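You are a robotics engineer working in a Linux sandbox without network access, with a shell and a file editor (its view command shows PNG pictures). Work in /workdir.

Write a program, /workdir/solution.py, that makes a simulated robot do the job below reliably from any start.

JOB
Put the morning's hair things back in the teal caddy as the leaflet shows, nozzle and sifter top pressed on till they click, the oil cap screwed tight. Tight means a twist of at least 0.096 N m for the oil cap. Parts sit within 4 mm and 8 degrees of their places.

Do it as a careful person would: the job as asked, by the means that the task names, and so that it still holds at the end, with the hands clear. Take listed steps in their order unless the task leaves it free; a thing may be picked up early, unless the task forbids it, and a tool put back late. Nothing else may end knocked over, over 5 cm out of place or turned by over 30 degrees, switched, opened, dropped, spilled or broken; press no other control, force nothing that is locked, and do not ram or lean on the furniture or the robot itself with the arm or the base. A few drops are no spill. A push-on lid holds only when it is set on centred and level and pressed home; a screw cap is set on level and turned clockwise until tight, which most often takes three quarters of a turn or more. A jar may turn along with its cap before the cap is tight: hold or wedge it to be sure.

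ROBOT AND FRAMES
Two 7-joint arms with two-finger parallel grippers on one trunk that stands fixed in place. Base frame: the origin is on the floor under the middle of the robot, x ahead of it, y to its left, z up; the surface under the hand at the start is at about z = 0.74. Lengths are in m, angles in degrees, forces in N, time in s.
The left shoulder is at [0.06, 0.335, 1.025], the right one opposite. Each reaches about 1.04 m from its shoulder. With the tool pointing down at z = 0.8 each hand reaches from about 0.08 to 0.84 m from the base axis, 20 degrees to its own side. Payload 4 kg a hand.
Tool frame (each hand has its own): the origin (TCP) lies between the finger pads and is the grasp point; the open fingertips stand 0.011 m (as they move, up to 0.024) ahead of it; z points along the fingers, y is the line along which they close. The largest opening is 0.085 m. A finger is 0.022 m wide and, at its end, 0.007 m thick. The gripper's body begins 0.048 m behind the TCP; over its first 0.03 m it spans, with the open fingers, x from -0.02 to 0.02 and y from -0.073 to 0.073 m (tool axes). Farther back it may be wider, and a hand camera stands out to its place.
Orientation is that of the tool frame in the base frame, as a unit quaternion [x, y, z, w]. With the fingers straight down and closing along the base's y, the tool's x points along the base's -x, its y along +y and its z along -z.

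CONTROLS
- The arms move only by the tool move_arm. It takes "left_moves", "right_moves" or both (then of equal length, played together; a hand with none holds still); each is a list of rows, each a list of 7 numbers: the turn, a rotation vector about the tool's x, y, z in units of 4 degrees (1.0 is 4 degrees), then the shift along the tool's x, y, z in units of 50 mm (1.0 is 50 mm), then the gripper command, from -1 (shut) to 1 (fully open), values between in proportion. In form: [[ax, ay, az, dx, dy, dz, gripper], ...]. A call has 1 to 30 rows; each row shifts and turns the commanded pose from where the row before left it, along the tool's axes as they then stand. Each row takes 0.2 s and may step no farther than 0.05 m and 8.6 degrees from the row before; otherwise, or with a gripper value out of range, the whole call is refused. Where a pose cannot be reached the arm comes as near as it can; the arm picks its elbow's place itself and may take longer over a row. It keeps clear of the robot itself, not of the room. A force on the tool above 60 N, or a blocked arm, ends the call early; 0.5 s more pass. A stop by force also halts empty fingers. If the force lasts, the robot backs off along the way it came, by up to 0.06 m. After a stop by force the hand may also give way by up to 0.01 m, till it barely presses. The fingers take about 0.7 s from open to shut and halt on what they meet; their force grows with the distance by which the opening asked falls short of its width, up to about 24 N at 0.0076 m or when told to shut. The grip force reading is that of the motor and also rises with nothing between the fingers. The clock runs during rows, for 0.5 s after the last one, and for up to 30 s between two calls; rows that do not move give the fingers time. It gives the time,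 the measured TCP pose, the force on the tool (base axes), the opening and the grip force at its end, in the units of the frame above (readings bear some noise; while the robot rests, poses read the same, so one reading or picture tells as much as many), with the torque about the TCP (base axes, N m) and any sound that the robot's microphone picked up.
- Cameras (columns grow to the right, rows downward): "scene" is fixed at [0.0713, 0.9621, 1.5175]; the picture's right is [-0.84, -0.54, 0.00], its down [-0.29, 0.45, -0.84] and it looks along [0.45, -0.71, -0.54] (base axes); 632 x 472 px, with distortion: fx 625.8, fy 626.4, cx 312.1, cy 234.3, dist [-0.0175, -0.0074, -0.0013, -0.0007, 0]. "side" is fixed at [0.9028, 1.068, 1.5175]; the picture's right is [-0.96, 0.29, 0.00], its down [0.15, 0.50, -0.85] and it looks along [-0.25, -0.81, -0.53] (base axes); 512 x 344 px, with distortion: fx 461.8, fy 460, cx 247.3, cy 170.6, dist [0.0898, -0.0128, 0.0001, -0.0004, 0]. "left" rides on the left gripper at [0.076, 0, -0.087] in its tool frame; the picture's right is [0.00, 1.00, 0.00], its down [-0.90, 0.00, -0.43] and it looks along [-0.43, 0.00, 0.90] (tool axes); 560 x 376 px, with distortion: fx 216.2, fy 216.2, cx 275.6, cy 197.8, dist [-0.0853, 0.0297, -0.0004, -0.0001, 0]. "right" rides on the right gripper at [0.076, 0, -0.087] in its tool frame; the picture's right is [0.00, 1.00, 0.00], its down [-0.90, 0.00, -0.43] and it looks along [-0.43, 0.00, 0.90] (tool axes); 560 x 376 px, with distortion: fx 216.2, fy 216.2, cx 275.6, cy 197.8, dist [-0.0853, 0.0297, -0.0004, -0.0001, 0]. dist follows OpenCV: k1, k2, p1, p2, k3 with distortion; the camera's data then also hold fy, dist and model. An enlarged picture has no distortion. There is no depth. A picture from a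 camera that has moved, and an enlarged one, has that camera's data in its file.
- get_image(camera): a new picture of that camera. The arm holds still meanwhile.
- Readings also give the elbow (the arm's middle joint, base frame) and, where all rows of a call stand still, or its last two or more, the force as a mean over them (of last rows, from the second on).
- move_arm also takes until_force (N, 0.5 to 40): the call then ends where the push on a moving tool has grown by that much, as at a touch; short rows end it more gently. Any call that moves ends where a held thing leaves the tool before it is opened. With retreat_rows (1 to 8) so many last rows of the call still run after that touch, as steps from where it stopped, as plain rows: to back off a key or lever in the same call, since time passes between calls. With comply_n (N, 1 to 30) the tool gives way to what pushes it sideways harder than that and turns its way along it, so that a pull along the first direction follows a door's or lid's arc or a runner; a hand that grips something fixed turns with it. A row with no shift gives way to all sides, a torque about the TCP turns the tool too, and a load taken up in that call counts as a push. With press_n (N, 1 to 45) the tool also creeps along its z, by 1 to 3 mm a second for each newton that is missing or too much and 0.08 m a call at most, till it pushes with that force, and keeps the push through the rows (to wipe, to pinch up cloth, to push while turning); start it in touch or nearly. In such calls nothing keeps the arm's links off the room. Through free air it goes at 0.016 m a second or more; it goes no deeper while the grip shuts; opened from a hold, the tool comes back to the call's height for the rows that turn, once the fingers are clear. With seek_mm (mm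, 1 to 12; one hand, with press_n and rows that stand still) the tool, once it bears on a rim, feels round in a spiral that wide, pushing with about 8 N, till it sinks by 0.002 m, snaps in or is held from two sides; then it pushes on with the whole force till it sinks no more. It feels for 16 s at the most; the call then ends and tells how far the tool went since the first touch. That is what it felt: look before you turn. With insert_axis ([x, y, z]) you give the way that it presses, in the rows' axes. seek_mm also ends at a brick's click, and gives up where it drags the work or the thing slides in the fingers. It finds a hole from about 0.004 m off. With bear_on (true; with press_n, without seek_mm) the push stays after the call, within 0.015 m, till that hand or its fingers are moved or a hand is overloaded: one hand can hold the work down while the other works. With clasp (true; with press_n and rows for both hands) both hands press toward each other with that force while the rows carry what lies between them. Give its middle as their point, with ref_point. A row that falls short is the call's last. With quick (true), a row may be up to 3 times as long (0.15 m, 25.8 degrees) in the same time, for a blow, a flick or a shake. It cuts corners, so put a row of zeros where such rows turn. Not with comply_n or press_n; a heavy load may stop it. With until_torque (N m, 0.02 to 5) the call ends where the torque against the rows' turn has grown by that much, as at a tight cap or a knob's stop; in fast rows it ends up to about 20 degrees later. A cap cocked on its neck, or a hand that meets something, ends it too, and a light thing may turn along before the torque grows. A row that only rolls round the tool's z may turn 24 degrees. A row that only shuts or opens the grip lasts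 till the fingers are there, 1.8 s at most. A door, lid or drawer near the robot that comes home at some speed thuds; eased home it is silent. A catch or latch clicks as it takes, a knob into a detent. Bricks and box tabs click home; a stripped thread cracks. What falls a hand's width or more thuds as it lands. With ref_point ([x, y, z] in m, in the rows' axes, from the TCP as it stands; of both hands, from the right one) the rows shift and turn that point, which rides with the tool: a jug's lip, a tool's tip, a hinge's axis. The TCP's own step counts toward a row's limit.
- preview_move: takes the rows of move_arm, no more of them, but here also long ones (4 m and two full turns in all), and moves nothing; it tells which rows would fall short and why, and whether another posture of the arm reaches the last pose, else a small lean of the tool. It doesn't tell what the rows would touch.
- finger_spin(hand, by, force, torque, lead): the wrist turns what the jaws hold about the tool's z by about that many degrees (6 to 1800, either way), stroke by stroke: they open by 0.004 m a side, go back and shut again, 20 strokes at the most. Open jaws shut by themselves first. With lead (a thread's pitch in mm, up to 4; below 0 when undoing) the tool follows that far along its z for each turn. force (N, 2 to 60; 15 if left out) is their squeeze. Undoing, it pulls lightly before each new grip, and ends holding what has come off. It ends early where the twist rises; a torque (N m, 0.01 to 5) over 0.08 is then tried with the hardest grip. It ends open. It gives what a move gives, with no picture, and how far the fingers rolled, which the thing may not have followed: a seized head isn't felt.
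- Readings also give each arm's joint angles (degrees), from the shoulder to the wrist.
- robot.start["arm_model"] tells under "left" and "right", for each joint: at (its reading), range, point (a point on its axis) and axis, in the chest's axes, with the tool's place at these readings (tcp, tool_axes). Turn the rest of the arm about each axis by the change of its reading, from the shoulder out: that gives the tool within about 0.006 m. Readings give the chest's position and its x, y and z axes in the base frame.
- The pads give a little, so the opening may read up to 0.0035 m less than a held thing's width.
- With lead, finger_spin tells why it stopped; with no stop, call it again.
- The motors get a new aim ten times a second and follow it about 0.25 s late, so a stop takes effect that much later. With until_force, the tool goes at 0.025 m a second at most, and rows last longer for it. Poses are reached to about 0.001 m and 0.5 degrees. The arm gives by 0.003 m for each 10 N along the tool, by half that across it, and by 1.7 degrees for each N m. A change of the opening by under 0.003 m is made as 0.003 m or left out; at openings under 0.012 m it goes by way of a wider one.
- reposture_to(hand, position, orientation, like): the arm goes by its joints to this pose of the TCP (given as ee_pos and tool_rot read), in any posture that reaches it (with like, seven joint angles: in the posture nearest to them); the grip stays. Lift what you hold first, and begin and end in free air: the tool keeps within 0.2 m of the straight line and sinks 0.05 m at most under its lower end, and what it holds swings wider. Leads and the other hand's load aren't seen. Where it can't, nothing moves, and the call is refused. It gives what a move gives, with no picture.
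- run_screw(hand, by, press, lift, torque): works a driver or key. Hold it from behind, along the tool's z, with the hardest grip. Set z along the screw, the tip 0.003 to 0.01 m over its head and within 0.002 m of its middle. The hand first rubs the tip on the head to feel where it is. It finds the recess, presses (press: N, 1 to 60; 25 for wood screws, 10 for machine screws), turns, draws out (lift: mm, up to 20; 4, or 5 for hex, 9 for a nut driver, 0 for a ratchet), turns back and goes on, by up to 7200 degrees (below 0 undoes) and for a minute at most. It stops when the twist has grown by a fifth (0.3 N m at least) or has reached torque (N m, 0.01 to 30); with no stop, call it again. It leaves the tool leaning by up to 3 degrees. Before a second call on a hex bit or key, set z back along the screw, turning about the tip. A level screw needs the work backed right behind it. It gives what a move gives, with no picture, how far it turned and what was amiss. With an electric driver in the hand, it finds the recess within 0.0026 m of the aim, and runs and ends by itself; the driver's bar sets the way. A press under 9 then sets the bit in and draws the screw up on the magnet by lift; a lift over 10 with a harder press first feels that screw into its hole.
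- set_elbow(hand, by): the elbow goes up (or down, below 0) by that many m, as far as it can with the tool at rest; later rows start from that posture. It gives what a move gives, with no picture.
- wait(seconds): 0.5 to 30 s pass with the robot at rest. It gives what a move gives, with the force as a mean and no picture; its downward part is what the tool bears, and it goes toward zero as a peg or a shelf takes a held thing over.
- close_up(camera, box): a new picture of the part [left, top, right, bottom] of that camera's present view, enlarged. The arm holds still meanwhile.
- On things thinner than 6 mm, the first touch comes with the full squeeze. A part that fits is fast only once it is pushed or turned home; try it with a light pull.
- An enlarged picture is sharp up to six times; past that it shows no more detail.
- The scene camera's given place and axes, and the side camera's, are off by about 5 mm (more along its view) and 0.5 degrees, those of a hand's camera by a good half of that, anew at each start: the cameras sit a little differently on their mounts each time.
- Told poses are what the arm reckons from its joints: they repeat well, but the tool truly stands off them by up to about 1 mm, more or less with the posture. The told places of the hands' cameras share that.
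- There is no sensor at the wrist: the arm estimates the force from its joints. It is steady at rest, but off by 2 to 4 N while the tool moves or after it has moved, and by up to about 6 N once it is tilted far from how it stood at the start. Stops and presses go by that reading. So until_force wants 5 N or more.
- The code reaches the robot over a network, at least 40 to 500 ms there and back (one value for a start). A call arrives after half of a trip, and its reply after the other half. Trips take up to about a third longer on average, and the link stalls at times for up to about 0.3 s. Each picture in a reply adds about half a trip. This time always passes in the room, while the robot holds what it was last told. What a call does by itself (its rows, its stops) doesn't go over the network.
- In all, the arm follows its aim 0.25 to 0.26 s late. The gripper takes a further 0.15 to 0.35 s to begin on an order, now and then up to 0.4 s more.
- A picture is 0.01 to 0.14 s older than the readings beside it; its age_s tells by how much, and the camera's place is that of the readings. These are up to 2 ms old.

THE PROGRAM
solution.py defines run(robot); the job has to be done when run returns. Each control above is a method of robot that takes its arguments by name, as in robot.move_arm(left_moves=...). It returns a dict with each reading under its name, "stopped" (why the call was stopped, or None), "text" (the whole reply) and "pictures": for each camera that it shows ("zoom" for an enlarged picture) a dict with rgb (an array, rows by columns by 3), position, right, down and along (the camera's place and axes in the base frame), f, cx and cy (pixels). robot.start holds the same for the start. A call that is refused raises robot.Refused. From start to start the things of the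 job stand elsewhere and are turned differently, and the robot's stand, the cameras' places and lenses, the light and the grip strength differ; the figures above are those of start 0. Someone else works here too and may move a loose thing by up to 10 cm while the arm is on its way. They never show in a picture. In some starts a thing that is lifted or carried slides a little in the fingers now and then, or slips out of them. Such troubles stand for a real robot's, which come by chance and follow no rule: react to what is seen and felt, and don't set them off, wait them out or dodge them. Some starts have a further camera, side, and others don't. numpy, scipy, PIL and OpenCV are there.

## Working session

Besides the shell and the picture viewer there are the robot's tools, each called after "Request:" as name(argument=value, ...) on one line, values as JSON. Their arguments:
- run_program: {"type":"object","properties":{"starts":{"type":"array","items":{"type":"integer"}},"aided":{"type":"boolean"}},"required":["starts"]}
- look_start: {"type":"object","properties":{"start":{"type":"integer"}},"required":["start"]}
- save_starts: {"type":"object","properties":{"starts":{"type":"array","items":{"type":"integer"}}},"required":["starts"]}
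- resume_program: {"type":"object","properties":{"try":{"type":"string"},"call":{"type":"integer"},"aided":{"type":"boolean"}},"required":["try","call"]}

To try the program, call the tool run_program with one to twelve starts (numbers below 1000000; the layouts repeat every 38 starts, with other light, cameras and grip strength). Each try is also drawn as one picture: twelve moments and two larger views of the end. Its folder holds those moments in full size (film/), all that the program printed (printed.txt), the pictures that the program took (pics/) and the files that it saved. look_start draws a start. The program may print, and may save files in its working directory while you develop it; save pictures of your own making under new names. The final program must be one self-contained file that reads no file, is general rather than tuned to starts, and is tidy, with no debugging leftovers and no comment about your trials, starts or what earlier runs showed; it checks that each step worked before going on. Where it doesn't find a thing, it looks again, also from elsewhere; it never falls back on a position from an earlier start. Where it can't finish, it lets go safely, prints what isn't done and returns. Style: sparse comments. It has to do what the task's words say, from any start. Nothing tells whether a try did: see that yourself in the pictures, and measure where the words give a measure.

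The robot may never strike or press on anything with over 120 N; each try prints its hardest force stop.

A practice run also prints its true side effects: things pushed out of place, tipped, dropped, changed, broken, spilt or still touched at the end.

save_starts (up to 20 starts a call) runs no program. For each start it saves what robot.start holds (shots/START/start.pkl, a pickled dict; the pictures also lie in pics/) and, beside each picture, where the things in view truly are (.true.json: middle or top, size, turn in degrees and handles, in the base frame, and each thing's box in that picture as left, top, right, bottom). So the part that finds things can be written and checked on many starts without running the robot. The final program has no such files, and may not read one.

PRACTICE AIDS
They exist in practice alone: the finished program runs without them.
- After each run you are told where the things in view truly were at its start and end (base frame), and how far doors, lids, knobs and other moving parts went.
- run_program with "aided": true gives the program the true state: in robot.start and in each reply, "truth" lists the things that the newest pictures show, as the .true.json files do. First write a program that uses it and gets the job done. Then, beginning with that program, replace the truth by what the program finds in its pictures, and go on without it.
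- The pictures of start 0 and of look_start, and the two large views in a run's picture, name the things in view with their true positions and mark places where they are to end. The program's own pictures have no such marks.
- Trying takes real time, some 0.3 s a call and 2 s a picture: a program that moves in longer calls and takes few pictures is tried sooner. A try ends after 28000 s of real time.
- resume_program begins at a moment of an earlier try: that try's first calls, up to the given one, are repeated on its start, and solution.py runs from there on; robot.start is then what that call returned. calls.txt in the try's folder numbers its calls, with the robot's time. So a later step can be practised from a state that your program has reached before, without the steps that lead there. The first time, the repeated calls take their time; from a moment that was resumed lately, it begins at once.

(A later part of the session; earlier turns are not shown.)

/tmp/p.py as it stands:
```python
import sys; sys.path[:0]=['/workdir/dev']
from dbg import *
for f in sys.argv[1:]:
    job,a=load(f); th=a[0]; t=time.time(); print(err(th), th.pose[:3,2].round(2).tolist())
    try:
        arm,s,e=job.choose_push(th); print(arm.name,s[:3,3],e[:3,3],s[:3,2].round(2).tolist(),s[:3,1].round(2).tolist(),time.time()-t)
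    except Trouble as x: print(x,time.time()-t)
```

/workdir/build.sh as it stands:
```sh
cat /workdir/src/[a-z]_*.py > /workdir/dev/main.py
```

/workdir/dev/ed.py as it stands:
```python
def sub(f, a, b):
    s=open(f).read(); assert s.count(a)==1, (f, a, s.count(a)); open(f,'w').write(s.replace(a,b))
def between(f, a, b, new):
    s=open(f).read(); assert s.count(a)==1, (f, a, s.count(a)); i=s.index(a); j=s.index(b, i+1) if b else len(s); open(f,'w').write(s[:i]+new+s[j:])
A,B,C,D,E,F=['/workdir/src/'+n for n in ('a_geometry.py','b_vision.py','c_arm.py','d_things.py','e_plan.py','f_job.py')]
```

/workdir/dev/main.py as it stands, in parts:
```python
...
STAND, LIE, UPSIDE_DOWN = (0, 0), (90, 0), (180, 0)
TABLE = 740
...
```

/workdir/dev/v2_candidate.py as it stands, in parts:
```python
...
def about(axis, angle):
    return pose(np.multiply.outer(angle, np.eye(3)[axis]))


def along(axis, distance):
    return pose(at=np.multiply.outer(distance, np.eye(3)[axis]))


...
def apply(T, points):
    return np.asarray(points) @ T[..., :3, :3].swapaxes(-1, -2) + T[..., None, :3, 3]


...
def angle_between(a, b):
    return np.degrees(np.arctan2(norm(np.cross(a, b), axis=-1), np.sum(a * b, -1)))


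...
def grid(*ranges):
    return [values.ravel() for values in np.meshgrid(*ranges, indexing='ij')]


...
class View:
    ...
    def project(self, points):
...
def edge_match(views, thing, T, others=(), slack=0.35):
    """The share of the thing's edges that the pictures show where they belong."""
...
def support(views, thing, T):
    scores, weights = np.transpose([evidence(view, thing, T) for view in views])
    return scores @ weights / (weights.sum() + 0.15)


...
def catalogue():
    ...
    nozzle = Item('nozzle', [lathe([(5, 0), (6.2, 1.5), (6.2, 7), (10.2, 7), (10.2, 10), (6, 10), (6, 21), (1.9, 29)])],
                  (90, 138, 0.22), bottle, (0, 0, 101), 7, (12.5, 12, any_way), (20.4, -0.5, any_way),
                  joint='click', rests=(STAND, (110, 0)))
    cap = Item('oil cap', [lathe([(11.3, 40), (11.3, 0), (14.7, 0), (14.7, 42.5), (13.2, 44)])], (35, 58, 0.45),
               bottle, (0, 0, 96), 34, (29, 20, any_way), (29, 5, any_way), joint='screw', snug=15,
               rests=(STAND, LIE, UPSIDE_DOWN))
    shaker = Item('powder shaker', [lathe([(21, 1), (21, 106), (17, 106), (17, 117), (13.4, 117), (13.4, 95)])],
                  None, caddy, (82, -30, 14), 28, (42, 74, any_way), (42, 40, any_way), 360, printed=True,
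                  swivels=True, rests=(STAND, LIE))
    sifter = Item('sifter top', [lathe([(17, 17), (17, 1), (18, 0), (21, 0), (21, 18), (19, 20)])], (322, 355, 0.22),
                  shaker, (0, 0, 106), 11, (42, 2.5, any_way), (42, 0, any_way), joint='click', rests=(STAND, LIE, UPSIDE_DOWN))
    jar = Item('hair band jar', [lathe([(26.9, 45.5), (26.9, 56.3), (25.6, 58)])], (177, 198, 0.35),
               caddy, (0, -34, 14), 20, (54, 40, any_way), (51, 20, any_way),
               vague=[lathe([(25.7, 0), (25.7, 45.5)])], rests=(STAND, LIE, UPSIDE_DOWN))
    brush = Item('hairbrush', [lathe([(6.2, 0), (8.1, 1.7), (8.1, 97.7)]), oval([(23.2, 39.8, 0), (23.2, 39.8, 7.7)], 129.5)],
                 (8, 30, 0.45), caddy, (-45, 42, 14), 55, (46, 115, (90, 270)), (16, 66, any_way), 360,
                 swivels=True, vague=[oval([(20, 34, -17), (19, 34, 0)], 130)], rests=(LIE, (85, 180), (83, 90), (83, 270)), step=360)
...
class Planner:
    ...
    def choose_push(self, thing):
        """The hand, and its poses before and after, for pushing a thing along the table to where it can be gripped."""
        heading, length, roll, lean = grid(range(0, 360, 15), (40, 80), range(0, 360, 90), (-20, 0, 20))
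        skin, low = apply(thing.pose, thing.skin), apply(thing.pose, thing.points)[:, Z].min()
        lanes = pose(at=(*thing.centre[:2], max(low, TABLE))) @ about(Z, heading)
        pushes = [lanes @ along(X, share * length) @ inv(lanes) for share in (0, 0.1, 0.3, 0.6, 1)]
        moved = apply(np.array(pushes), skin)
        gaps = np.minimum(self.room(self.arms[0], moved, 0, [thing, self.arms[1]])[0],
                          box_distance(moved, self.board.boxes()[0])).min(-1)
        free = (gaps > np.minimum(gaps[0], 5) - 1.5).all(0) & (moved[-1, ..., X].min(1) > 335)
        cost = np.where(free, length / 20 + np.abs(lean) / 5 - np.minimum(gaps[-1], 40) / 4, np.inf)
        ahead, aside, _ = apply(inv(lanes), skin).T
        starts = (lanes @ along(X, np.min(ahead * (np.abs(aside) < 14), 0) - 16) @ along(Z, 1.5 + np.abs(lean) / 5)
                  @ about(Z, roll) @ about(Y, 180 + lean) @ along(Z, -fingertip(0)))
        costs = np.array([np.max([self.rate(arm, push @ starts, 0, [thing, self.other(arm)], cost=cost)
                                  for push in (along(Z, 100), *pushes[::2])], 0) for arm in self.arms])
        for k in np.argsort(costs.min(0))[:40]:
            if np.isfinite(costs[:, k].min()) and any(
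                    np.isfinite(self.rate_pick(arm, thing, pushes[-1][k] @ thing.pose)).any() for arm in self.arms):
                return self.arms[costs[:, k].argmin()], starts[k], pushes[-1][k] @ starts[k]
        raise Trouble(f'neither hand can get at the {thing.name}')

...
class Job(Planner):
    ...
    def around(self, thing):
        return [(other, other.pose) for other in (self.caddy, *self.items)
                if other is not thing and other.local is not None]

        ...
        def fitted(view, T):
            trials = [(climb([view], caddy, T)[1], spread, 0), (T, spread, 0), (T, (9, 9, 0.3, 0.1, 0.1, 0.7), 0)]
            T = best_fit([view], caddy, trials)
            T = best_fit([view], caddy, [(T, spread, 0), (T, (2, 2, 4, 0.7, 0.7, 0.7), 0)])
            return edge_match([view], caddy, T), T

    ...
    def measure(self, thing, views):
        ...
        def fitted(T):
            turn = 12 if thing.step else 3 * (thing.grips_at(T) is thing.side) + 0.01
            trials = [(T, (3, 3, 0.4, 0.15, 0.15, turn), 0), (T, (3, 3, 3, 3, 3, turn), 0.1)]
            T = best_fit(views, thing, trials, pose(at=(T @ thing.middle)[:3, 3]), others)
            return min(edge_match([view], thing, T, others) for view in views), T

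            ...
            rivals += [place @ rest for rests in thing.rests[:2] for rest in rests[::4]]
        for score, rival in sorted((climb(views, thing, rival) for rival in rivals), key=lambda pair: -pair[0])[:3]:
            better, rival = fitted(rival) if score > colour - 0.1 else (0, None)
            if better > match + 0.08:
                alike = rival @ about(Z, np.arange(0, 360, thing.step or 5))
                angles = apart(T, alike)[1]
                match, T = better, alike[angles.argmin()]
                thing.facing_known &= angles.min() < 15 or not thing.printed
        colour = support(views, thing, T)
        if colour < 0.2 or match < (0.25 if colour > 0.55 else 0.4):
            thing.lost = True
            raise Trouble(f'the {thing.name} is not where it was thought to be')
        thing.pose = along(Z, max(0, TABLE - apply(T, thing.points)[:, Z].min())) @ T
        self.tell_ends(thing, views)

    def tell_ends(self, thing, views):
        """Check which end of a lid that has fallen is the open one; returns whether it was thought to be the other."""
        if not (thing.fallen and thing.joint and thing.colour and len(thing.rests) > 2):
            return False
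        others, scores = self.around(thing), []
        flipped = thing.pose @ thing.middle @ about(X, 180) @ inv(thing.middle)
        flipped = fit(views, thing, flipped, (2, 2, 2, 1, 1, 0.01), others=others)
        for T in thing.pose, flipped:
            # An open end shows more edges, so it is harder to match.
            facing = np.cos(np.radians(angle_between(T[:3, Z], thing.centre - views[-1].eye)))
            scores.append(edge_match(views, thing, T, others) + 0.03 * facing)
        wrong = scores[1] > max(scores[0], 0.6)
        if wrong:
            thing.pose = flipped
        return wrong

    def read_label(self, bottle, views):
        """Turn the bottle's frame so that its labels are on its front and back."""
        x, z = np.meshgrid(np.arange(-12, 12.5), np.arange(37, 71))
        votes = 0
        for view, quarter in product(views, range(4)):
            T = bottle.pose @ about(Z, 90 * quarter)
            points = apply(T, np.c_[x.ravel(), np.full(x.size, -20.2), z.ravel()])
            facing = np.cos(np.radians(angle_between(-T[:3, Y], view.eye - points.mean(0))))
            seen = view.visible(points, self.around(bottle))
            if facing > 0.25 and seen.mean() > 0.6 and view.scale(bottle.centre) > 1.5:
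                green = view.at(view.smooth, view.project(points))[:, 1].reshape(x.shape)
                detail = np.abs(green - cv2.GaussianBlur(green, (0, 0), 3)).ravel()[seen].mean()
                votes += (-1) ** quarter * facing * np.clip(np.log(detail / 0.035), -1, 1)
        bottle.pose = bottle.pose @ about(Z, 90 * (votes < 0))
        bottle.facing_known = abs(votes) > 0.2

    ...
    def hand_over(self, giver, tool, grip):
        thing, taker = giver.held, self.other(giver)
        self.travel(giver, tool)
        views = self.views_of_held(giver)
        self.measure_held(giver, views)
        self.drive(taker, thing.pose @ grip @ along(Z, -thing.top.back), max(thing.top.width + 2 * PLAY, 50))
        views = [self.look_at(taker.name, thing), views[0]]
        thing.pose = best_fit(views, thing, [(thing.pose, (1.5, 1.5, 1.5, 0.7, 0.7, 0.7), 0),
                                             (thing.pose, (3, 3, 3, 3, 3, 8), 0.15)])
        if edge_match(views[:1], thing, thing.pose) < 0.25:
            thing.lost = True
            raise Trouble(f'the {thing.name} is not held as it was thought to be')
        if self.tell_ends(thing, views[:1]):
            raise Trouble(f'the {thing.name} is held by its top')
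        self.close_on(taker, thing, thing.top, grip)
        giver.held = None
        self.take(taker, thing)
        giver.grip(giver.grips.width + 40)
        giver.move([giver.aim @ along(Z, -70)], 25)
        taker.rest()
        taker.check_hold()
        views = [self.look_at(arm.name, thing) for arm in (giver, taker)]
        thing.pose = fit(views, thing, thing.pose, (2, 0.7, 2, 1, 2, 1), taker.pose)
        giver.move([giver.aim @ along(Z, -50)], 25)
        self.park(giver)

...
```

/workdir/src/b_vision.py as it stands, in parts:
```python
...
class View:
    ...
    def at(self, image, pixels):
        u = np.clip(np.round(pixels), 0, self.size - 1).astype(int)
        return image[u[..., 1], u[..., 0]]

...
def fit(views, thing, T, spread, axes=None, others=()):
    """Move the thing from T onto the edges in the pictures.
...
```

```bash
cd /workdir && PYTHONPATH=dev:$PYTHONPATH python - <<'EOF'
from ed import *
sub(E,"heading, length, roll, lean = grid(range(0, 360, 15), (40, 80), range(0, 360, 90), (-20, 0, 20))",
"heading, length, off, roll, lean = grid(range(0, 360, 15), (30, 70), (-8, 0, 8), range(0, 360, 90), (-20, 0, 20))")
sub(E,"max(low, TABLE))) @ about(Z, heading)","max(low, TABLE))) @ about(Z, heading) @ along(Y, off)")
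sub(E,"length / 20 + np.abs(lean) / 5 -","length / 20 + np.abs(off) / 2 + np.abs(lean) / 5 -")
sub(E,"np.argsort(costs.min(0))[:40]:","np.argsort(costs.min(0))[:60]:")
between(F,"        thing.pose = along(Z, max(0, TABLE - apply(T","    def read_label(",'''        thing.pose = along(Z, max(0, TABLE - apply(T, thing.points)[:, Z].min())) @ T

    def other_end(self, thing, T, views):
        """The pose of a round thing that has fallen, if it is shown to be the other way round than T; else None."""
        if not thing.fallen or thing.step or len(thing.rests) < 3:
            return None
        others, pivot = self.around(thing), thing.parts[0].box[0]
        flipped = fit(views, thing, T @ pivot @ about(X, 180) @ inv(pivot), (2, 2, 2, 1, 1, 0.01), others=others)

        def score(T):
            if thing.plain < len(thing.parts):
                # The jar's glass hardly shows, but what is in it does.
                axis = apply(T, np.outer(range(6, 36), (0, 0, 1)))
                return min(np.mean([view.at(view.smooth, view.project(axis)).std(0) for view in views]), 0.3) + 0.5
            # An open end has more edges, so it is harder to match.
            facing = np.cos(np.radians(angle_between(T[:3, Z], thing.centre - views[-1].eye)))
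            return edge_match(views, thing, T, others) + 0.03 * facing * bool(thing.joint)

        above = apply(flipped, thing.points)[:, Z].min() > TABLE - 6
        return flipped if above and score(flipped) > max(score(T), 0.6) else None

''')
sub(F,'''        colour = support(views, thing, T)
        if colour < 0.2''','''        flipped = self.other_end(thing, T, views)
        if flipped is not None:
            match, T = fitted(flipped)
        colour = support(views, thing, T)
        if colour < 0.2''')
sub(F,'''        if self.tell_ends(thing, views[:1]):
            raise''','''        flipped = self.other_end(thing, thing.pose, views[:1]) if thing.joint else None
        if flipped is not None:
            thing.pose = flipped
            raise''')
sub(D,"swivels=True, rests=(STAND, LIE))","swivels=True, rests=(STAND, LIE, UPSIDE_DOWN))")
EOF
sh build.sh; python /tmp/p.py $(ls runs/028_start86/snap/*push* | tail -1) runs/028_start79/snap/{107,145}_choose_push.pkl;  grep -E "measure (hair band jar|powder shaker)" runs/028_start8[45]/log.txt | awk '{print $1,$NF}' | tail -32 | sed 's/log.txt: //' | tr '\n' ' '
```

```text
[nozzle at [649.3 259.2 749.2] err [-0.7  0.2  1.2] yaw_err 0.0 tilt 110.0/110 age -245] [-0.94, 0.06, -0.34]
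left [682.3 275.3 768.9] [612.3 275.3 768.9] [-0.0, -0.34, -0.94] [1.0, -0.0, 0.0] 1.9349391460418701
[sifter top at [560.7  59.6 776.9] err [ 2.7 -0.4  0.9] yaw_err 0.0 tilt 90.0/106 age -489] [-1.0, 0.06, 0.0]
neither hand can get at the sifter top 1.2388288974761963
[sifter top at [557.7  59.4 777.4] err [-0.3 -0.6  1.4] yaw_err 0.0 tilt 103.8/106 age -558] [0.97, -0.07, -0.24]
neither hand can get at the sifter top 0.9206433296203613
runs/028_start84/snap/125_measure.pkl runs/028_start84/snap/128_measure.pkl runs/028_start84/snap/131_measure.pkl runs/028_start84/snap/134_measure.pkl runs/028_start84/snap/138_measure.pkl runs/028_start84/snap/141_measure.pkl runs/028_start84/snap/144_measure.pkl runs/028_start84/snap/147_measure.pkl runs/028_start84/snap/150_measure.pkl runs/028_start85/snap/051_measure.pkl runs/028_start85/snap/055_measure.pkl runs/028_start85/snap/057_measure.pkl runs/028_start85/snap/081_measure.pkl runs/028_start85/snap/083_measure.pkl runs/028_start85/snap/088_measure.pkl runs/028_start85/snap/090_measure.pkl runs/028_start85/snap/093_measure.pkl runs/028_start85/snap/095_measure.pkl runs/028_start85/snap/098_measure.pkl runs/028_start85/snap/100_measure.pkl runs/028_start85/snap/103_measure.pkl runs/028_start85/snap/105_measure.pkl runs/028_start85/snap/108_measure.pkl runs/028_start85/snap/110_measure.pkl runs/028_start85/snap/113_measure.pkl runs/028_start85/snap/115_measure.pkl runs/028_start85/snap/118_measure.pkl runs/028_start85/snap/120_measure.pkl runs/028_start85/snap/123_measure.pkl runs/028_start85/snap/125_measure.pkl runs/028_start85/snap/128_measure.pkl runs/028_start85/snap/130_measure.pkl 
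```

```bash
cd /workdir; ls; wc -l src/*; cat build.sh; cat dev/hooks.json; cat /tmp/f2.py
```

```text
__pycache__
build.sh
dev
pics
runs
shots
solution.py
src
start0
tmp
tools_m.py
tools_t.py
  200 src/a_geometry.py
  363 src/b_vision.py
  204 src/c_arm.py
   85 src/d_things.py
  250 src/e_plan.py
  782 src/f_job.py
 1884 total
cat /workdir/src/[a-z]_*.py > /workdir/dev/main.py
{"seed": 1, "no_side": 0.5, "drops": {"oil bottle": [0.25, 3, 16], "nozzle": [0.25, 3, 18], "oil cap": [0.25, 3, 18], "powder shaker": [0.25, 3, 18], "sifter top": [0.25, 3, 18], "hair band jar": [0.25, 3, 18], "hairbrush": [0.25, 3, 50], "comb": [0.25, 3, 50]}}
import sys; sys.path[:0]=['/workdir/dev']
from dbg import *
for f in sys.argv[1:]:
  for flip in 0,180:
    job,(th,views)=load(f); th.fallen=True; th.pose=th.pose@th.middle@about(X,flip)@inv(th.middle)
    job.measure(th,views); print(f,flip,th.pose[:3,2].round(2).tolist(),err(th))
```

```bash
cd /workdir; cat src/a_geometry.py src/b_vision.py
```

```text
"""Put the hair things back in the caddy, in the order that the leaflet shows.

Lengths are in millimetres and angles in degrees. A pose is a 4x4 matrix, or a stack of them.
"""
from copy import copy
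from itertools import product

import cv2
import numpy as np
from numpy.linalg import inv, norm
from scipy.ndimage import gaussian_filter1d
from scipy.optimize import least_squares
from scipy.spatial.transform import Rotation

X, Y, Z = range(3)
STAND, LIE, UPSIDE_DOWN = (0, 0), (90, 0), (180, 0)
TABLE = 740
PLAY = 8  # between each open pad and the thing
HOVER = 20  # between a carried thing and the mouth that it goes into
THREAD = 3  # the oil cap's pitch
TIGHT = 0.096  # N m
DETOUR = 45  # what setting a thing down and picking it up again costs the planner


class Trouble(Exception):
    """A step did not go as planned."""


# ---------------------------------------------------------------- poses

def pose(turn=(0, 0, 0), at=(0, 0, 0)):
    turn, at = np.broadcast_arrays(np.asarray(turn, float), np.asarray(at, float))
    T = np.zeros(turn.shape[:-1] + (4, 4))
    T[..., :3, :3] = Rotation.from_rotvec(np.radians(turn).reshape(-1, 3)).as_matrix().reshape(turn.shape + (3,))
    T[..., :3, 3], T[..., 3, 3] = at, 1
    return T


def about(axis, angle):
    return pose(np.multiply.outer(angle, np.eye(3)[axis]))


def along(axis, distance):
    return pose(at=np.multiply.outer(distance, np.eye(3)[axis]))


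def from_axes(axes, metres):
    return pose(Rotation.from_matrix(np.transpose(axes)).as_rotvec(degrees=True), 1000 * np.array(metres))


def apply(T, points):
    return np.asarray(points) @ T[..., :3, :3].swapaxes(-1, -2) + T[..., None, :3, 3]


def turn_of(T):
    return Rotation.from_matrix(T[..., :3, :3]).as_rotvec(degrees=True)


def apart(A, B):
    """Distance and angle between two poses."""
    D = inv(A) @ B
    return norm(D[..., :3, 3], axis=-1), norm(turn_of(D), axis=-1)


def blend(A, B, share):
    D = inv(A) @ B
    return A @ pose(np.multiply.outer(share, turn_of(D)), np.multiply.outer(share, D[:3, 3]))


def upright(T):
    return pose((0, 0, np.degrees(np.arctan2(T[Y, X], T[X, X]))), T[:3, 3])


def angle_between(a, b):
    return np.degrees(np.arctan2(norm(np.cross(a, b), axis=-1), np.sum(a * b, -1)))


def wrap(angle, period=360):
    return (angle + period / 2) % period - period / 2


def grid(*ranges):
    return [values.ravel() for values in np.meshgrid(*ranges, indexing='ij')]


# ---------------------------------------------------------------- shapes

class Part:
    """A closed surface through a stack of rings, with a rounded box around it."""

    def __init__(self, rings, corner=0):
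        rings = np.array(rings, float)
        count, n = rings.shape[:2]
        self.points = np.vstack([rings.reshape(-1, 3), rings[0].mean(0), rings[-1].mean(0)])
        i, j, last = np.arange(n), (np.arange(n) + 1) % n, (count - 1) * n
        faces = [np.c_[j, i, np.full(n, count * n)], np.c_[last + i, last + j, np.full(n, count * n + 1)]]
        for k in range(0, last, n):
            faces += [k + np.c_[i, j, n + j], k + np.c_[i, n + j, n + i]]
        self.faces = np.vstack(faces)
        low, high = self.points.min(0), self.points.max(0)
        self.box = pose(at=(low + high) / 2), (high - low) / 2, corner


def lathe(profile, x=0, y=0):
    a = np.arange(32) * np.pi / 16
    rings = [np.c_[x + r * np.cos(a), y + r * np.sin(a), np.full(32, z)] for r, z in profile]
    return Part(rings, max(r for r, _ in profile))


def block(profile, x=0, y=0, corner=0):
    quarter = np.radians([0, 30, 60, 90] if corner else [0])
    signs = (1, 1), (-1, 1), (-1, -1), (1, -1)
    return Part([[(x + sx * (a - corner) + corner * np.cos(t + k * np.pi / 2),
                   y + sy * (b - corner) + corner * np.sin(t + k * np.pi / 2), z)
                  for k, (sx, sy) in enumerate(signs) for t in quarter] for a, b, z in profile], corner)


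def pebble(half, height, radius):
    t = np.radians([0, 30, 60, 90])
    sizes, rises = half - radius * (1 - np.sin(t)), radius * (1 - np.cos(t))
    return block(np.r_[np.c_[sizes, sizes, rises], np.c_[sizes, sizes, height - rises][::-1]], corner=radius)


def oval(profile, z):
    t = np.arange(32) * np.pi / 16
    return Part([np.c_[a * np.cos(t), np.full(32, y), z - b * np.sin(t)] for a, b, y in profile])


def well(x, y, top, a, b=None, wall=4.5):
    profile = (wall, 14), (wall, top), (2, top), (0, top - 2), (0, 14)
    if b is None:
        return lathe([(a + out, z) for out, z in profile], x, y)
    return block([(a + out, b + out, z) for out, z in profile], x, y)


def box_distance(points, box):
    centre, half, corner = box
    d = np.abs((points - centre[:3, 3]) @ centre[:3, :3]) - half
    a, b = d[..., 0] + corner, d[..., 1] + corner
    side = np.hypot(np.maximum(a, 0), np.maximum(b, 0)) + np.minimum(np.maximum(a, b), 0) - corner
    return np.hypot(np.maximum(side, 0), np.maximum(d[..., 2], 0)) + np.minimum(np.maximum(side, d[..., 2]), 0)


class Thing:
    """A rigid thing. Its z runs up from its foot when it is in the caddy, where -y is the front.

    parts: what shows clear edges and the colour (hue range and least saturation); vague: what does not,
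    and is seen through unless it is opaque; rests: the tilt and the turn about z of each way in which it
    can stand or lie; step: the least turn about z that leaves its outline the same (0 if it is round);
    levels: how high over the table it may be found.
    """

    def __init__(self, name, parts, colour, vague=(), opaque=False, rests=(STAND,), step=0, levels=(0, 6)):
        self.name, self.colour, self.step, self.levels = name, colour, step, levels
        self.parts, self.plain = [*parts, *vague], len(parts)
        self.tinted = np.vstack([part.points for part in parts])
        starts = np.cumsum([0] + [len(part.points) for part in self.parts])
        self.points = np.vstack([part.points for part in self.parts])
        self.faces = np.vstack([part.faces + start for part, start in zip(self.parts, starts)])
        a, b, c = self.points[self.faces.T]
        self.normals = np.cross(b - a, c - a)
        self.normals /= norm(self.normals, axis=1, keepdims=True)
        ends = np.sort(np.vstack([self.faces[:, pair] for pair in ([0, 1], [1, 2], [2, 0])]), 1)
        order = np.lexsort(ends.T).reshape(-1, 2)
        order = order[ends[order[:, 0], 0] < starts[len(parts)]]
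        self.edges, self.sides = ends[order[:, 0]], order % len(self.faces)
        self.solid = (self.faces[:, 0] < starts[len(parts)]) | opaque
        self.creased = np.sum(self.normals[self.sides[:, 0]] * self.normals[self.sides[:, 1]], 1) < 0.85
        self.height = self.points[:, Z].max()
        self.middle = along(Z, self.height / 2)
        self.radius = norm(self.points - self.middle[:3, 3], axis=1).max()
        self.rests = [self.resting(*way) for way in rests]
        self.base, self.local, self.lost, self.fallen = None, None, False, False

    def resting(self, tilt, spin):
        """The poses on the table, over all headings, with the middle above the origin."""
        T = about(X, -tilt) @ about(Z, spin) @ inv(self.middle)
        T = along(Z, TABLE - apply(T, [*self.points, (0, 0, 0)])[:, Z].min()) @ T
        return about(Z, np.arange(0, 360 if tilt % 180 else self.step or 1, 12)) @ T

    @property
    def pose(self):
        return self.local if self.base is None else self.base.pose @ self.local

    @pose.setter
    def pose(self, T):
        self.local = T if self.base is None else inv(self.base.pose) @ T

    @property
    def centre(self):
        return (self.pose @ self.middle)[:3, 3]

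    def ride_on(self, base):
        T = self.pose
        self.base = base
        self.pose = T

    def boxes(self):
        T = self.pose
        return [(T @ part.box[0], *part.box[1:]) for part in self.parts]


# ---------------------------------------------------------------- vision

class Camera:
    """What is learnt about a camera: how it sits on its mount, and its colour cast. It is true to noise mm."""

    def __init__(self, noise):
        self.mount, self.white, self.noise = np.eye(4), None, noise


class View:
    """One picture. The spheres are those of the robot, whose part of the picture is left out."""

    def __init__(self, picture, camera, spheres):
        self.camera, self.rgb = camera, picture['rgb']
        self.told = from_axes([picture[key] for key in ('right', 'down', 'along')], picture['position'])
        self.focal = np.array([picture['f'], picture.get('fy', picture['f'])])
        self.principal = np.array([picture['cx'], picture['cy']])
        self.dist = picture.get('dist')
        self.size = np.array(self.rgb.shape[1::-1])
        self.smooth = cv2.GaussianBlur(np.log(self.rgb.astype(np.float32) + 25), (0, 0), 0.8)
        self.clear = self.beside(*spheres)
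        self.masks = {}
        if camera.white is None:
            x, y = grid(np.arange(350, 800, 15), np.arange(-450, 450, 15))
            table = self.project(np.c_[x, y, np.full(len(x), TABLE)])
            seen = self.at(self.rgb, table[self.shows(table)]).astype(float) + 1
            camera.white = np.median(seen / seen.mean(1, keepdims=True), 0)

    @property
    def pose(self):
        return self.told @ self.camera.mount

    @property
    def eye(self):
        return self.pose[:3, 3]

    def project(self, points):
        T = self.pose
        local = (points - T[:3, 3]) @ T[:3, :3]
        u = local[..., :2] / np.maximum(local[..., 2:], 1)
        if self.dist is not None:
            k1, k2, p1, p2 = self.dist[:4]
            x, y = u[..., :1], u[..., 1:]
            r2 = np.minimum(x * x + y * y, 3)
            u = u * (1 + k1 * r2 + k2 * r2 * r2) + np.concatenate(
                [2 * p1 * x * y + p2 * (r2 + 2 * x * x), p1 * (r2 + 2 * y * y) + 2 * p2 * x * y], -1)
        return u * self.focal + self.principal

    def rays(self, pixels):
        u = (np.reshape(pixels, (-1, 2)) - self.principal) / self.focal
        if self.dist is not None:
            u = cv2.undistortPoints(u[:, None], np.eye(3), np.array(self.dist, float))[:, 0]
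        rays = np.c_[u, np.ones(len(u))] @ self.pose[:3, :3].T
        return rays / norm(rays, axis=1, keepdims=True)

    def scale(self, point):
        """Pixels per millimetre at a point."""
        return self.focal[0] / max((point - self.eye) @ self.pose[:3, Z], 1)

    def beside(self, centres, radii):
        v, u = np.mgrid[2:self.size[1]:4, 2:self.size[0]:4]
        offsets, radii = centres - self.eye, radii + 2.5
        far = norm(offsets, axis=1)
        keep = far > radii + 15
        limit = np.sqrt(far[keep] ** 2 - radii[keep] ** 2)
        hit = (self.rays(np.dstack([u, v])) @ offsets[keep].T > limit).any(1).reshape(u.shape)
        return cv2.resize(hit.astype(np.float32), tuple(self.size)) < 0.3

    def at(self, image, pixels):
        u = np.clip(np.round(pixels), 0, self.size - 1).astype(int)
        return image[u[..., 1], u[..., 0]]

    def shows(self, pixels):
        return ((pixels > 3) & (pixels < self.size - 4)).all(-1) & self.at(self.clear, pixels)

    def mask(self, colour, filled=True):
        if (colour, filled) not in self.masks:
            balanced = cv2.GaussianBlur(self.rgb / np.float32(255 * self.camera.white), (0, 0), 0.5)
            hue, saturation, value = cv2.split(cv2.cvtColor(balanced, cv2.COLOR_RGB2HSV))
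            mask = np.uint8(np.any([(hue > low) & (hue < high) & (saturation > least) & (value > 0.12)
                                    for low, high, least in np.reshape(colour, (-1, 3))], 0))
            if filled:
                borders = cv2.findContours(mask, cv2.RETR_EXTERNAL, cv2.CHAIN_APPROX_SIMPLE)[0]
                cv2.drawContours(mask, borders, -1, 1, -1)
            self.masks[colour, filled] = mask
        return self.masks[colour, filled]

    def hides(self, thing, T, points, vague=True):
        """Which of the points lie behind the thing when it is at T."""
        eye = apply(inv(T), [self.eye])[0]
        rays = apply(inv(T), points) - eye
        lengths = norm(rays, axis=1, keepdims=True)
        hidden = norm(np.cross(rays / lengths, thing.middle[:3, 3] - eye), axis=1) < thing.radius
        if hidden.any():
            triangles = thing.points[thing.faces] - eye
            triangles = triangles[(np.sum(thing.normals * triangles[:, 0], 1) < -1e-3) & (thing.solid | vague)]
            rays = np.float32(rays * (1 - 0.8 / lengths))[hidden].T
            a, b, c = np.float32(inv(triangles.swapaxes(1, 2))).swapaxes(0, 1) @ rays
            hidden[hidden] = ((a > 1e-4) & (b > 1e-4) & (c > -1e-4) & (a + b + c > 1)).any(0)
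        return hidden

    def visible(self, points, things):
        seen = self.shows(self.project(points))
        for thing, T in things:
            seen[seen] = ~self.hides(thing, T, points[seen])
        return seen

    def outline(self, thing, T, others=()):
        """Points of the thing along its visible edges, their pixels, and the edges' normals there."""
        corners = apply(T, thing.points)
        facing = np.sum(thing.normals @ T[:3, :3].T * (corners[thing.faces[:, 0]] - self.eye), 1) < 0
        a, b = facing[thing.sides.T]
        edges = thing.edges[(a != b) | (thing.creased & a)]
        pixels = self.project(corners)
        course = pixels[edges[:, 1]] - pixels[edges[:, 0]]
        lengths = norm(course, axis=1).clip(1e-6, 1500)
        total = np.cumsum(lengths)
        spots = np.arange(0.5, total[-1], np.clip(total[-1] / 600, 1.5, 8))
        k = np.searchsorted(total, spots)
        share = ((total[k] - spots) / lengths[k])[:, None]
        points = thing.points[edges[k, 0]] * share + thing.points[edges[k, 1]] * (1 - share)
        seen = self.visible(apply(T, points), others)
        seen[seen] = ~self.hides(thing, T, apply(T, points[seen]), vague=False)
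        points, course = points[seen], course[k[seen]]
        return points, self.project(apply(T, points)), course[:, ::-1] * [1, -1] / norm(course, axis=1, keepdims=True)

    def contrast(self, pixels, normals, reach, step):
        """Offsets along the normals, and how sharply the picture changes at each."""
        offsets = step * np.arange(-np.ceil(reach / step) - 1, np.ceil(reach / step) + 2)
        levels = 0
        for aside in (-1.5, 0, 1.5):
            line = (pixels + aside * normals[:, ::-1] * [1, -1])[:, None] + offsets[:, None] * normals[:, None]
            levels = levels + cv2.remap(self.smooth, np.float32(line), None, cv2.INTER_CUBIC,
                                        borderMode=cv2.BORDER_REPLICATE) / 3
        return offsets[1:-1], norm(levels[:, 2:] - levels[:, :-2], axis=2) / (2 * step)

    def nearest_edge(self, pixels, normals, reach):
        offsets, contrast = self.contrast(pixels, normals, reach + 0.5, 0.5)
        before, here, after = contrast[:, :-2], contrast[:, 1:-1], contrast[:, 2:]
        peak = (here > before) & (here >= after) & (here > 0.02)
        best = np.argmax(peak * np.minimum(here, 0.12) * np.exp(-2 * (offsets[1:-1] / reach) ** 2), 1)
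        pick = np.arange(len(pixels)), best
        bend = np.minimum(before[pick] - 2 * here[pick] + after[pick], -1e-9)
        return offsets[best + 1] + 0.25 * (before[pick] - after[pick]) / bend, peak[pick]


def edge_match(views, thing, T, others=(), slack=0.35):
    """The share of the thing's edges that the pictures show where they belong."""
    found, weight = 0, 1e-6
    for view in views:
        _, pixels, normals = view.outline(thing, T, others)
        if len(pixels) > 8:
            reach = max(1.0, slack * view.scale(T[:3, 3]))
            offset, peak = view.nearest_edge(pixels, normals, reach + 1)
            found += min(len(pixels), 60) * np.mean(peak & (np.abs(offset) < reach))
            weight += min(len(pixels), 60)
    return found / weight


def fit(views, thing, T, spread, axes=None, others=()):
    """Move the thing from T onto the edges in the pictures.

    spread: how far off T may be, along and about the given axes (the thing's own if left out).
    """
    axes = T @ thing.middle if axes is None else axes
    spread, rng, x = np.array(spread, float), np.random.default_rng(0), np.zeros(6)

    def moved(x):
        return axes @ pose(x[..., 3:] * spread[3:], x[..., :3] * spread[:3]) @ inv(axes) @ T

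    for search, reach in (1, 0), (0.4, 0), (0, 3), (0, 2), (0, 1.5):
        terms = []
        for view in views:
            points, pixels, normals = view.outline(thing, moved(x), others)
            if len(points) > 25:
                nudged = view.project(apply(moved(x + 0.01 * np.eye(6)), points))
                terms.append((view, pixels, normals, np.sum((nudged - pixels) * normals, 2).T / 0.01))
        if not terms:
            break
        x = x + (search_step(terms, x, search, rng) if search else refine_step(terms, x, reach, axes[:3, 3]))
    return moved(x)


def align(view, thing, point, others):
    """Shift a view's camera sideways until it shows a known thing in its place, near the point."""
    axes = np.c_[view.pose[:, :3], np.r_[point, 1]]
    view.told = thing.pose @ inv(fit([view], thing, thing.pose, (2, 2, *[0.01] * 4), axes, others)) @ view.told


def best_fit(views, thing, trials, axes=None, others=()):
    """The best of several fits. A trial is a start, a spread, and by how much it has to win."""
    poses = [fit(views, thing, T, spread, axes, others) for T, spread, _ in trials]
    matches = np.array([edge_match(views + views[:1], thing, T, others) for T in poses])
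    k = np.argmax(matches - [handicap for _, _, handicap in trials])
    return poses[k]


def search_step(terms, x, search, rng):
    """Try many small moves and close in on those that put the most edges on contrast."""
    tables = []
    for view, pixels, normals, slope in terms:
        every = slice(None, None, 1 + len(pixels) // 200)
        reach = np.clip(3 * search * np.percentile(norm(slope, axis=1), 90), 4, 150)
        offsets, contrast = view.contrast(pixels[every], normals[every], reach, 1)
        strength = contrast / (contrast + 0.05)
        tables.append((strength - gaussian_filter1d(strength, 5), slope[every], len(offsets) // 2))
    trials = search * rng.normal(size=(3000, 6))
    for blur in (1 / 25, 1 / 40, 0, 0):
        score = -0.004 * np.sum((x + trials) ** 2, 1)
        for strength, slope, middle in tables:
            index = np.clip(trials @ slope.T + middle + 0.5, 0, 2 * middle).astype(int)
            strength = gaussian_filter1d(strength, max(0.6, blur * middle))
            score += strength[np.arange(len(slope)), index].mean(1) / len(tables)
        best = trials[np.argsort(-score)[:25]]
        trials = np.vstack([best, np.repeat(best, 40, 0) + search * max(3 * blur, 0.04) * rng.normal(size=(1000, 6))])
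    return best[0]


def refine_step(terms, x, reach, place):
    slopes, misses, shares = [], [], []
    for view, pixels, normals, slope in terms:
        noise = max(0.5, view.camera.noise * view.scale(place))
        offset, found = view.nearest_edge(pixels, normals, 2 * reach * noise)
        slopes.append(slope[found] / noise)
        misses.append(offset[found] / noise)
        shares.append(np.full(found.sum(), min(1, 40 / len(pixels))))
    slope, miss, share = np.vstack(slopes), np.hstack(misses), np.hstack(shares)
    step = np.zeros(6)
    for _ in range(6):
        weight = share / (1 + ((miss - slope @ step) / (0.6 * reach)) ** 2)
        step = np.linalg.solve(slope.T * weight @ slope + np.eye(6), slope.T @ (weight * miss) - x)
    return step


def evidence(view, thing, T):
    """How well a picture agrees with the thing being at T, and how much that picture counts."""
    hulls = [view.project(apply(T, part.points)) for part in thing.parts]
    low, high = np.vstack(hulls).min(0), np.vstack(hulls).max(0)
    if (high < 0).any() or (low > view.size).any() or (high - low > 3 * view.size).any():
        return 0, 0
    scale = view.scale(T[:3, 3])
    rim = int(np.clip(6 * scale, 3, 20))
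    corner = np.floor(low).astype(int) - rim
    drawn = np.zeros(np.ceil(high - corner + rim).astype(int)[::-1], np.uint8)
    for k in np.argsort([-norm((T @ part.box[0])[:3, 3] - view.eye) for part in thing.parts]):
        cv2.fillConvexPoly(drawn, cv2.convexHull(np.int32(8 * (hulls[k] - corner))), 1 + int(k >= thing.plain), shift=3)
    around = (cv2.dilate(np.uint8(drawn == 1), np.ones((2 * rim + 1,) * 2, np.uint8)) > 0) & (drawn == 0)
    (u0, v0), (u1, v1) = np.maximum(corner, 0), np.minimum(corner + drawn.shape[::-1], view.size)
    window, part = np.s_[v0:v1, u0:u1], np.s_[v0 - corner[1]:v1 - corner[1], u0 - corner[0]:u1 - corner[0]]
    inside, around = view.clear[window] & (drawn[part] == 1), view.clear[window] & around[part]
    shown = inside.sum() / (np.sum(drawn == 1) + 1)
    if shown < 0.3 or not around.any():
        return 0, 0
    weight = shown ** 2 * min(scale, 1.5)
    if thing.colour is None:
        return 1.5 * edge_match([view], thing, T, slack=1.0) - 0.3, weight
    mask = view.mask(thing.colour)[window]
    return mask[inside].mean() - mask[around].mean(), weight


def support(views, thing, T):
    scores, weights = np.transpose([evidence(view, thing, T) for view in views])
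    return scores @ weights / (weights.sum() + 0.15)


def blobs(view, thing):
    """Pixels at which the middle of the thing's coloured part may be."""
    _, _, stats, centres = cv2.connectedComponentsWithStats(view.mask(thing.colour))
    size = np.ptp(thing.tinted, axis=0).max()
    for area, centre in zip(stats[1:, 4], centres[1:]):
        ray = view.rays(centre)[0]
        if area > 12 and ray[Z] < -0.2:
            scale = view.scale(view.eye + ray * (TABLE + 20 - view.eye[Z]) / ray[Z])
            if 0.04 < area / (size * scale) ** 2 < 2:
                yield centre


def correlate(image, pattern, window):
    """How alike the image is to the pattern within the window, around each pixel."""
    window = np.float32(window / window.sum())
    pattern = pattern - np.sum(pattern * window)
    mean, square, product_ = (cv2.filter2D(values, -1, np.float32(kernel)) for values, kernel in (
        (image, window), (image ** 2, window), (image, pattern * window)))
    return product_ / np.sqrt((np.abs(square - mean ** 2) + 0.0002) * np.sum(pattern ** 2 * window))


def pale_spots(views, thing):
    """Poses for a thing with no colour: where the bright rim of its mouth shows, or its bright flank."""
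    x, y = np.meshgrid(np.arange(250, 920, 1.5), np.arange(-600, 600, 1.5))
    u, v = 1.5 * np.mgrid[-45:46, -45:46][::-1]
    radius = np.hypot(u, v)
    patterns = [[(thing.rests[0][0], np.exp(-((radius - 15.2) / 2.5) ** 2), radius < 24)], []]
    for T in about(Z, np.arange(0, 180, 9)) @ thing.rests[1][0]:
        lengthwise, across = np.abs(u * T[X, Z] + v * T[Y, Z]), np.abs(u * T[Y, Z] - v * T[X, Z])
        patterns[1].append((T, (lengthwise < 55) & (across < 19), (lengthwise < 63) & (across < 28)))
    for view, family in product(views, patterns[:1 + thing.lost]):
        pixels = view.project(np.dstack([x, y, np.full_like(x, apply(family[0][0], thing.points)[:, Z].max())]))
        flat = cv2.remap(view.smooth.mean(2), np.float32(pixels), None, cv2.INTER_LINEAR)
        matches = view.shows(pixels) * np.array([correlate(flat, bright, window) for _, bright, window in family])
        best = matches.max(0)
        for _ in range(3):
            row, column = np.unravel_index(best.argmax(), best.shape)
            T = family[matches[:, row, column].argmax()][0]
            yield from pose(at=(x[row, column], y[row, column], 0)) @ about(Z, [0, 180][:len(family)]) @ T
            cv2.circle(best, (int(column), int(row)), 15, 0, -1)


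def guesses(views, thing, allowed):
    if thing.colour is None:
        yield from filter(allowed, pale_spots(views, thing))
        return
    for view in views:
        for pixel in blobs(view, thing):
            ray = view.rays(pixel)[0]
            for rests, level in product(thing.rests, (0, 6, 14) if thing.fallen else thing.levels):
                rests = along(Z, level) @ rests
                spots = apply(rests, [(thing.tinted.min(0) + thing.tinted.max(0)) / 2])[:, 0]
                poses = pose(at=view.eye + np.outer((spots[:, Z] - view.eye[Z]) / ray[Z], ray) - spots) @ rests
                if any(map(allowed, poses[::4])):
                    score, k = max((evidence(view, thing, T)[0], k) for k, T in enumerate(poses))
                    if score > 0.15:
                        yield poses[k]


def on_table(T):
    return 200 < T[X, 3] < 980 and abs(T[Y, 3]) < 700


def climb(views, thing, T, steps=(6, 3, 1.5)):
    """Slide and turn a guess on the table while the pictures agree with it better."""
    score = support(views, thing, T)
    lying = abs(T[Z, Z]) < 0.9
    for step in steps:
        heading = about(Z, np.degrees(np.arctan2(T[Y, Z], T[X, Z])) * lying)
        moves = [heading @ along(axis, way * step) @ inv(heading) for axis in (X, Y) for way in (-1, 1)]
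        moves += [about(Z, way * step * 60 / max(thing.radius, 30)) for way in (-1, 1) if thing.step or lying]
        for move in moves * 2:
            for _ in range(4):
                centre = pose(at=(T @ thing.middle)[:3, 3])
                trial = centre @ move @ inv(centre) @ T
                better = support(views, thing, trial)
                if better <= score:
                    break
                score, T = better, trial
    return score, T


def spot(views, thing, allowed=on_table):
    """The thing's likeliest pose on the table, and the support for it."""
    def odds(found):
        score, T = found
        unusual = np.abs(T[Z, :3] - thing.rests[0][0, Z, :3]).max() > 0.5
        return score - 0.12 * unusual - max(0, abs(T[Y, 3]) - 470) / 400

    ranked = sorted(((support(views, thing, T), T) for T in guesses(views, thing, allowed)), key=odds, reverse=True)
    distinct = []
    for score, T in ranked:
        if score > 0.5 * ranked[0][0] and all(
                norm(T[:3, 3] - other[:3, 3]) > 25 or apart(T, other)[1] > 45 for other in distinct):
            distinct.append(T)
    return max((climb(views, thing, T) for T in distinct[:4]), key=odds, default=(0, None))
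```

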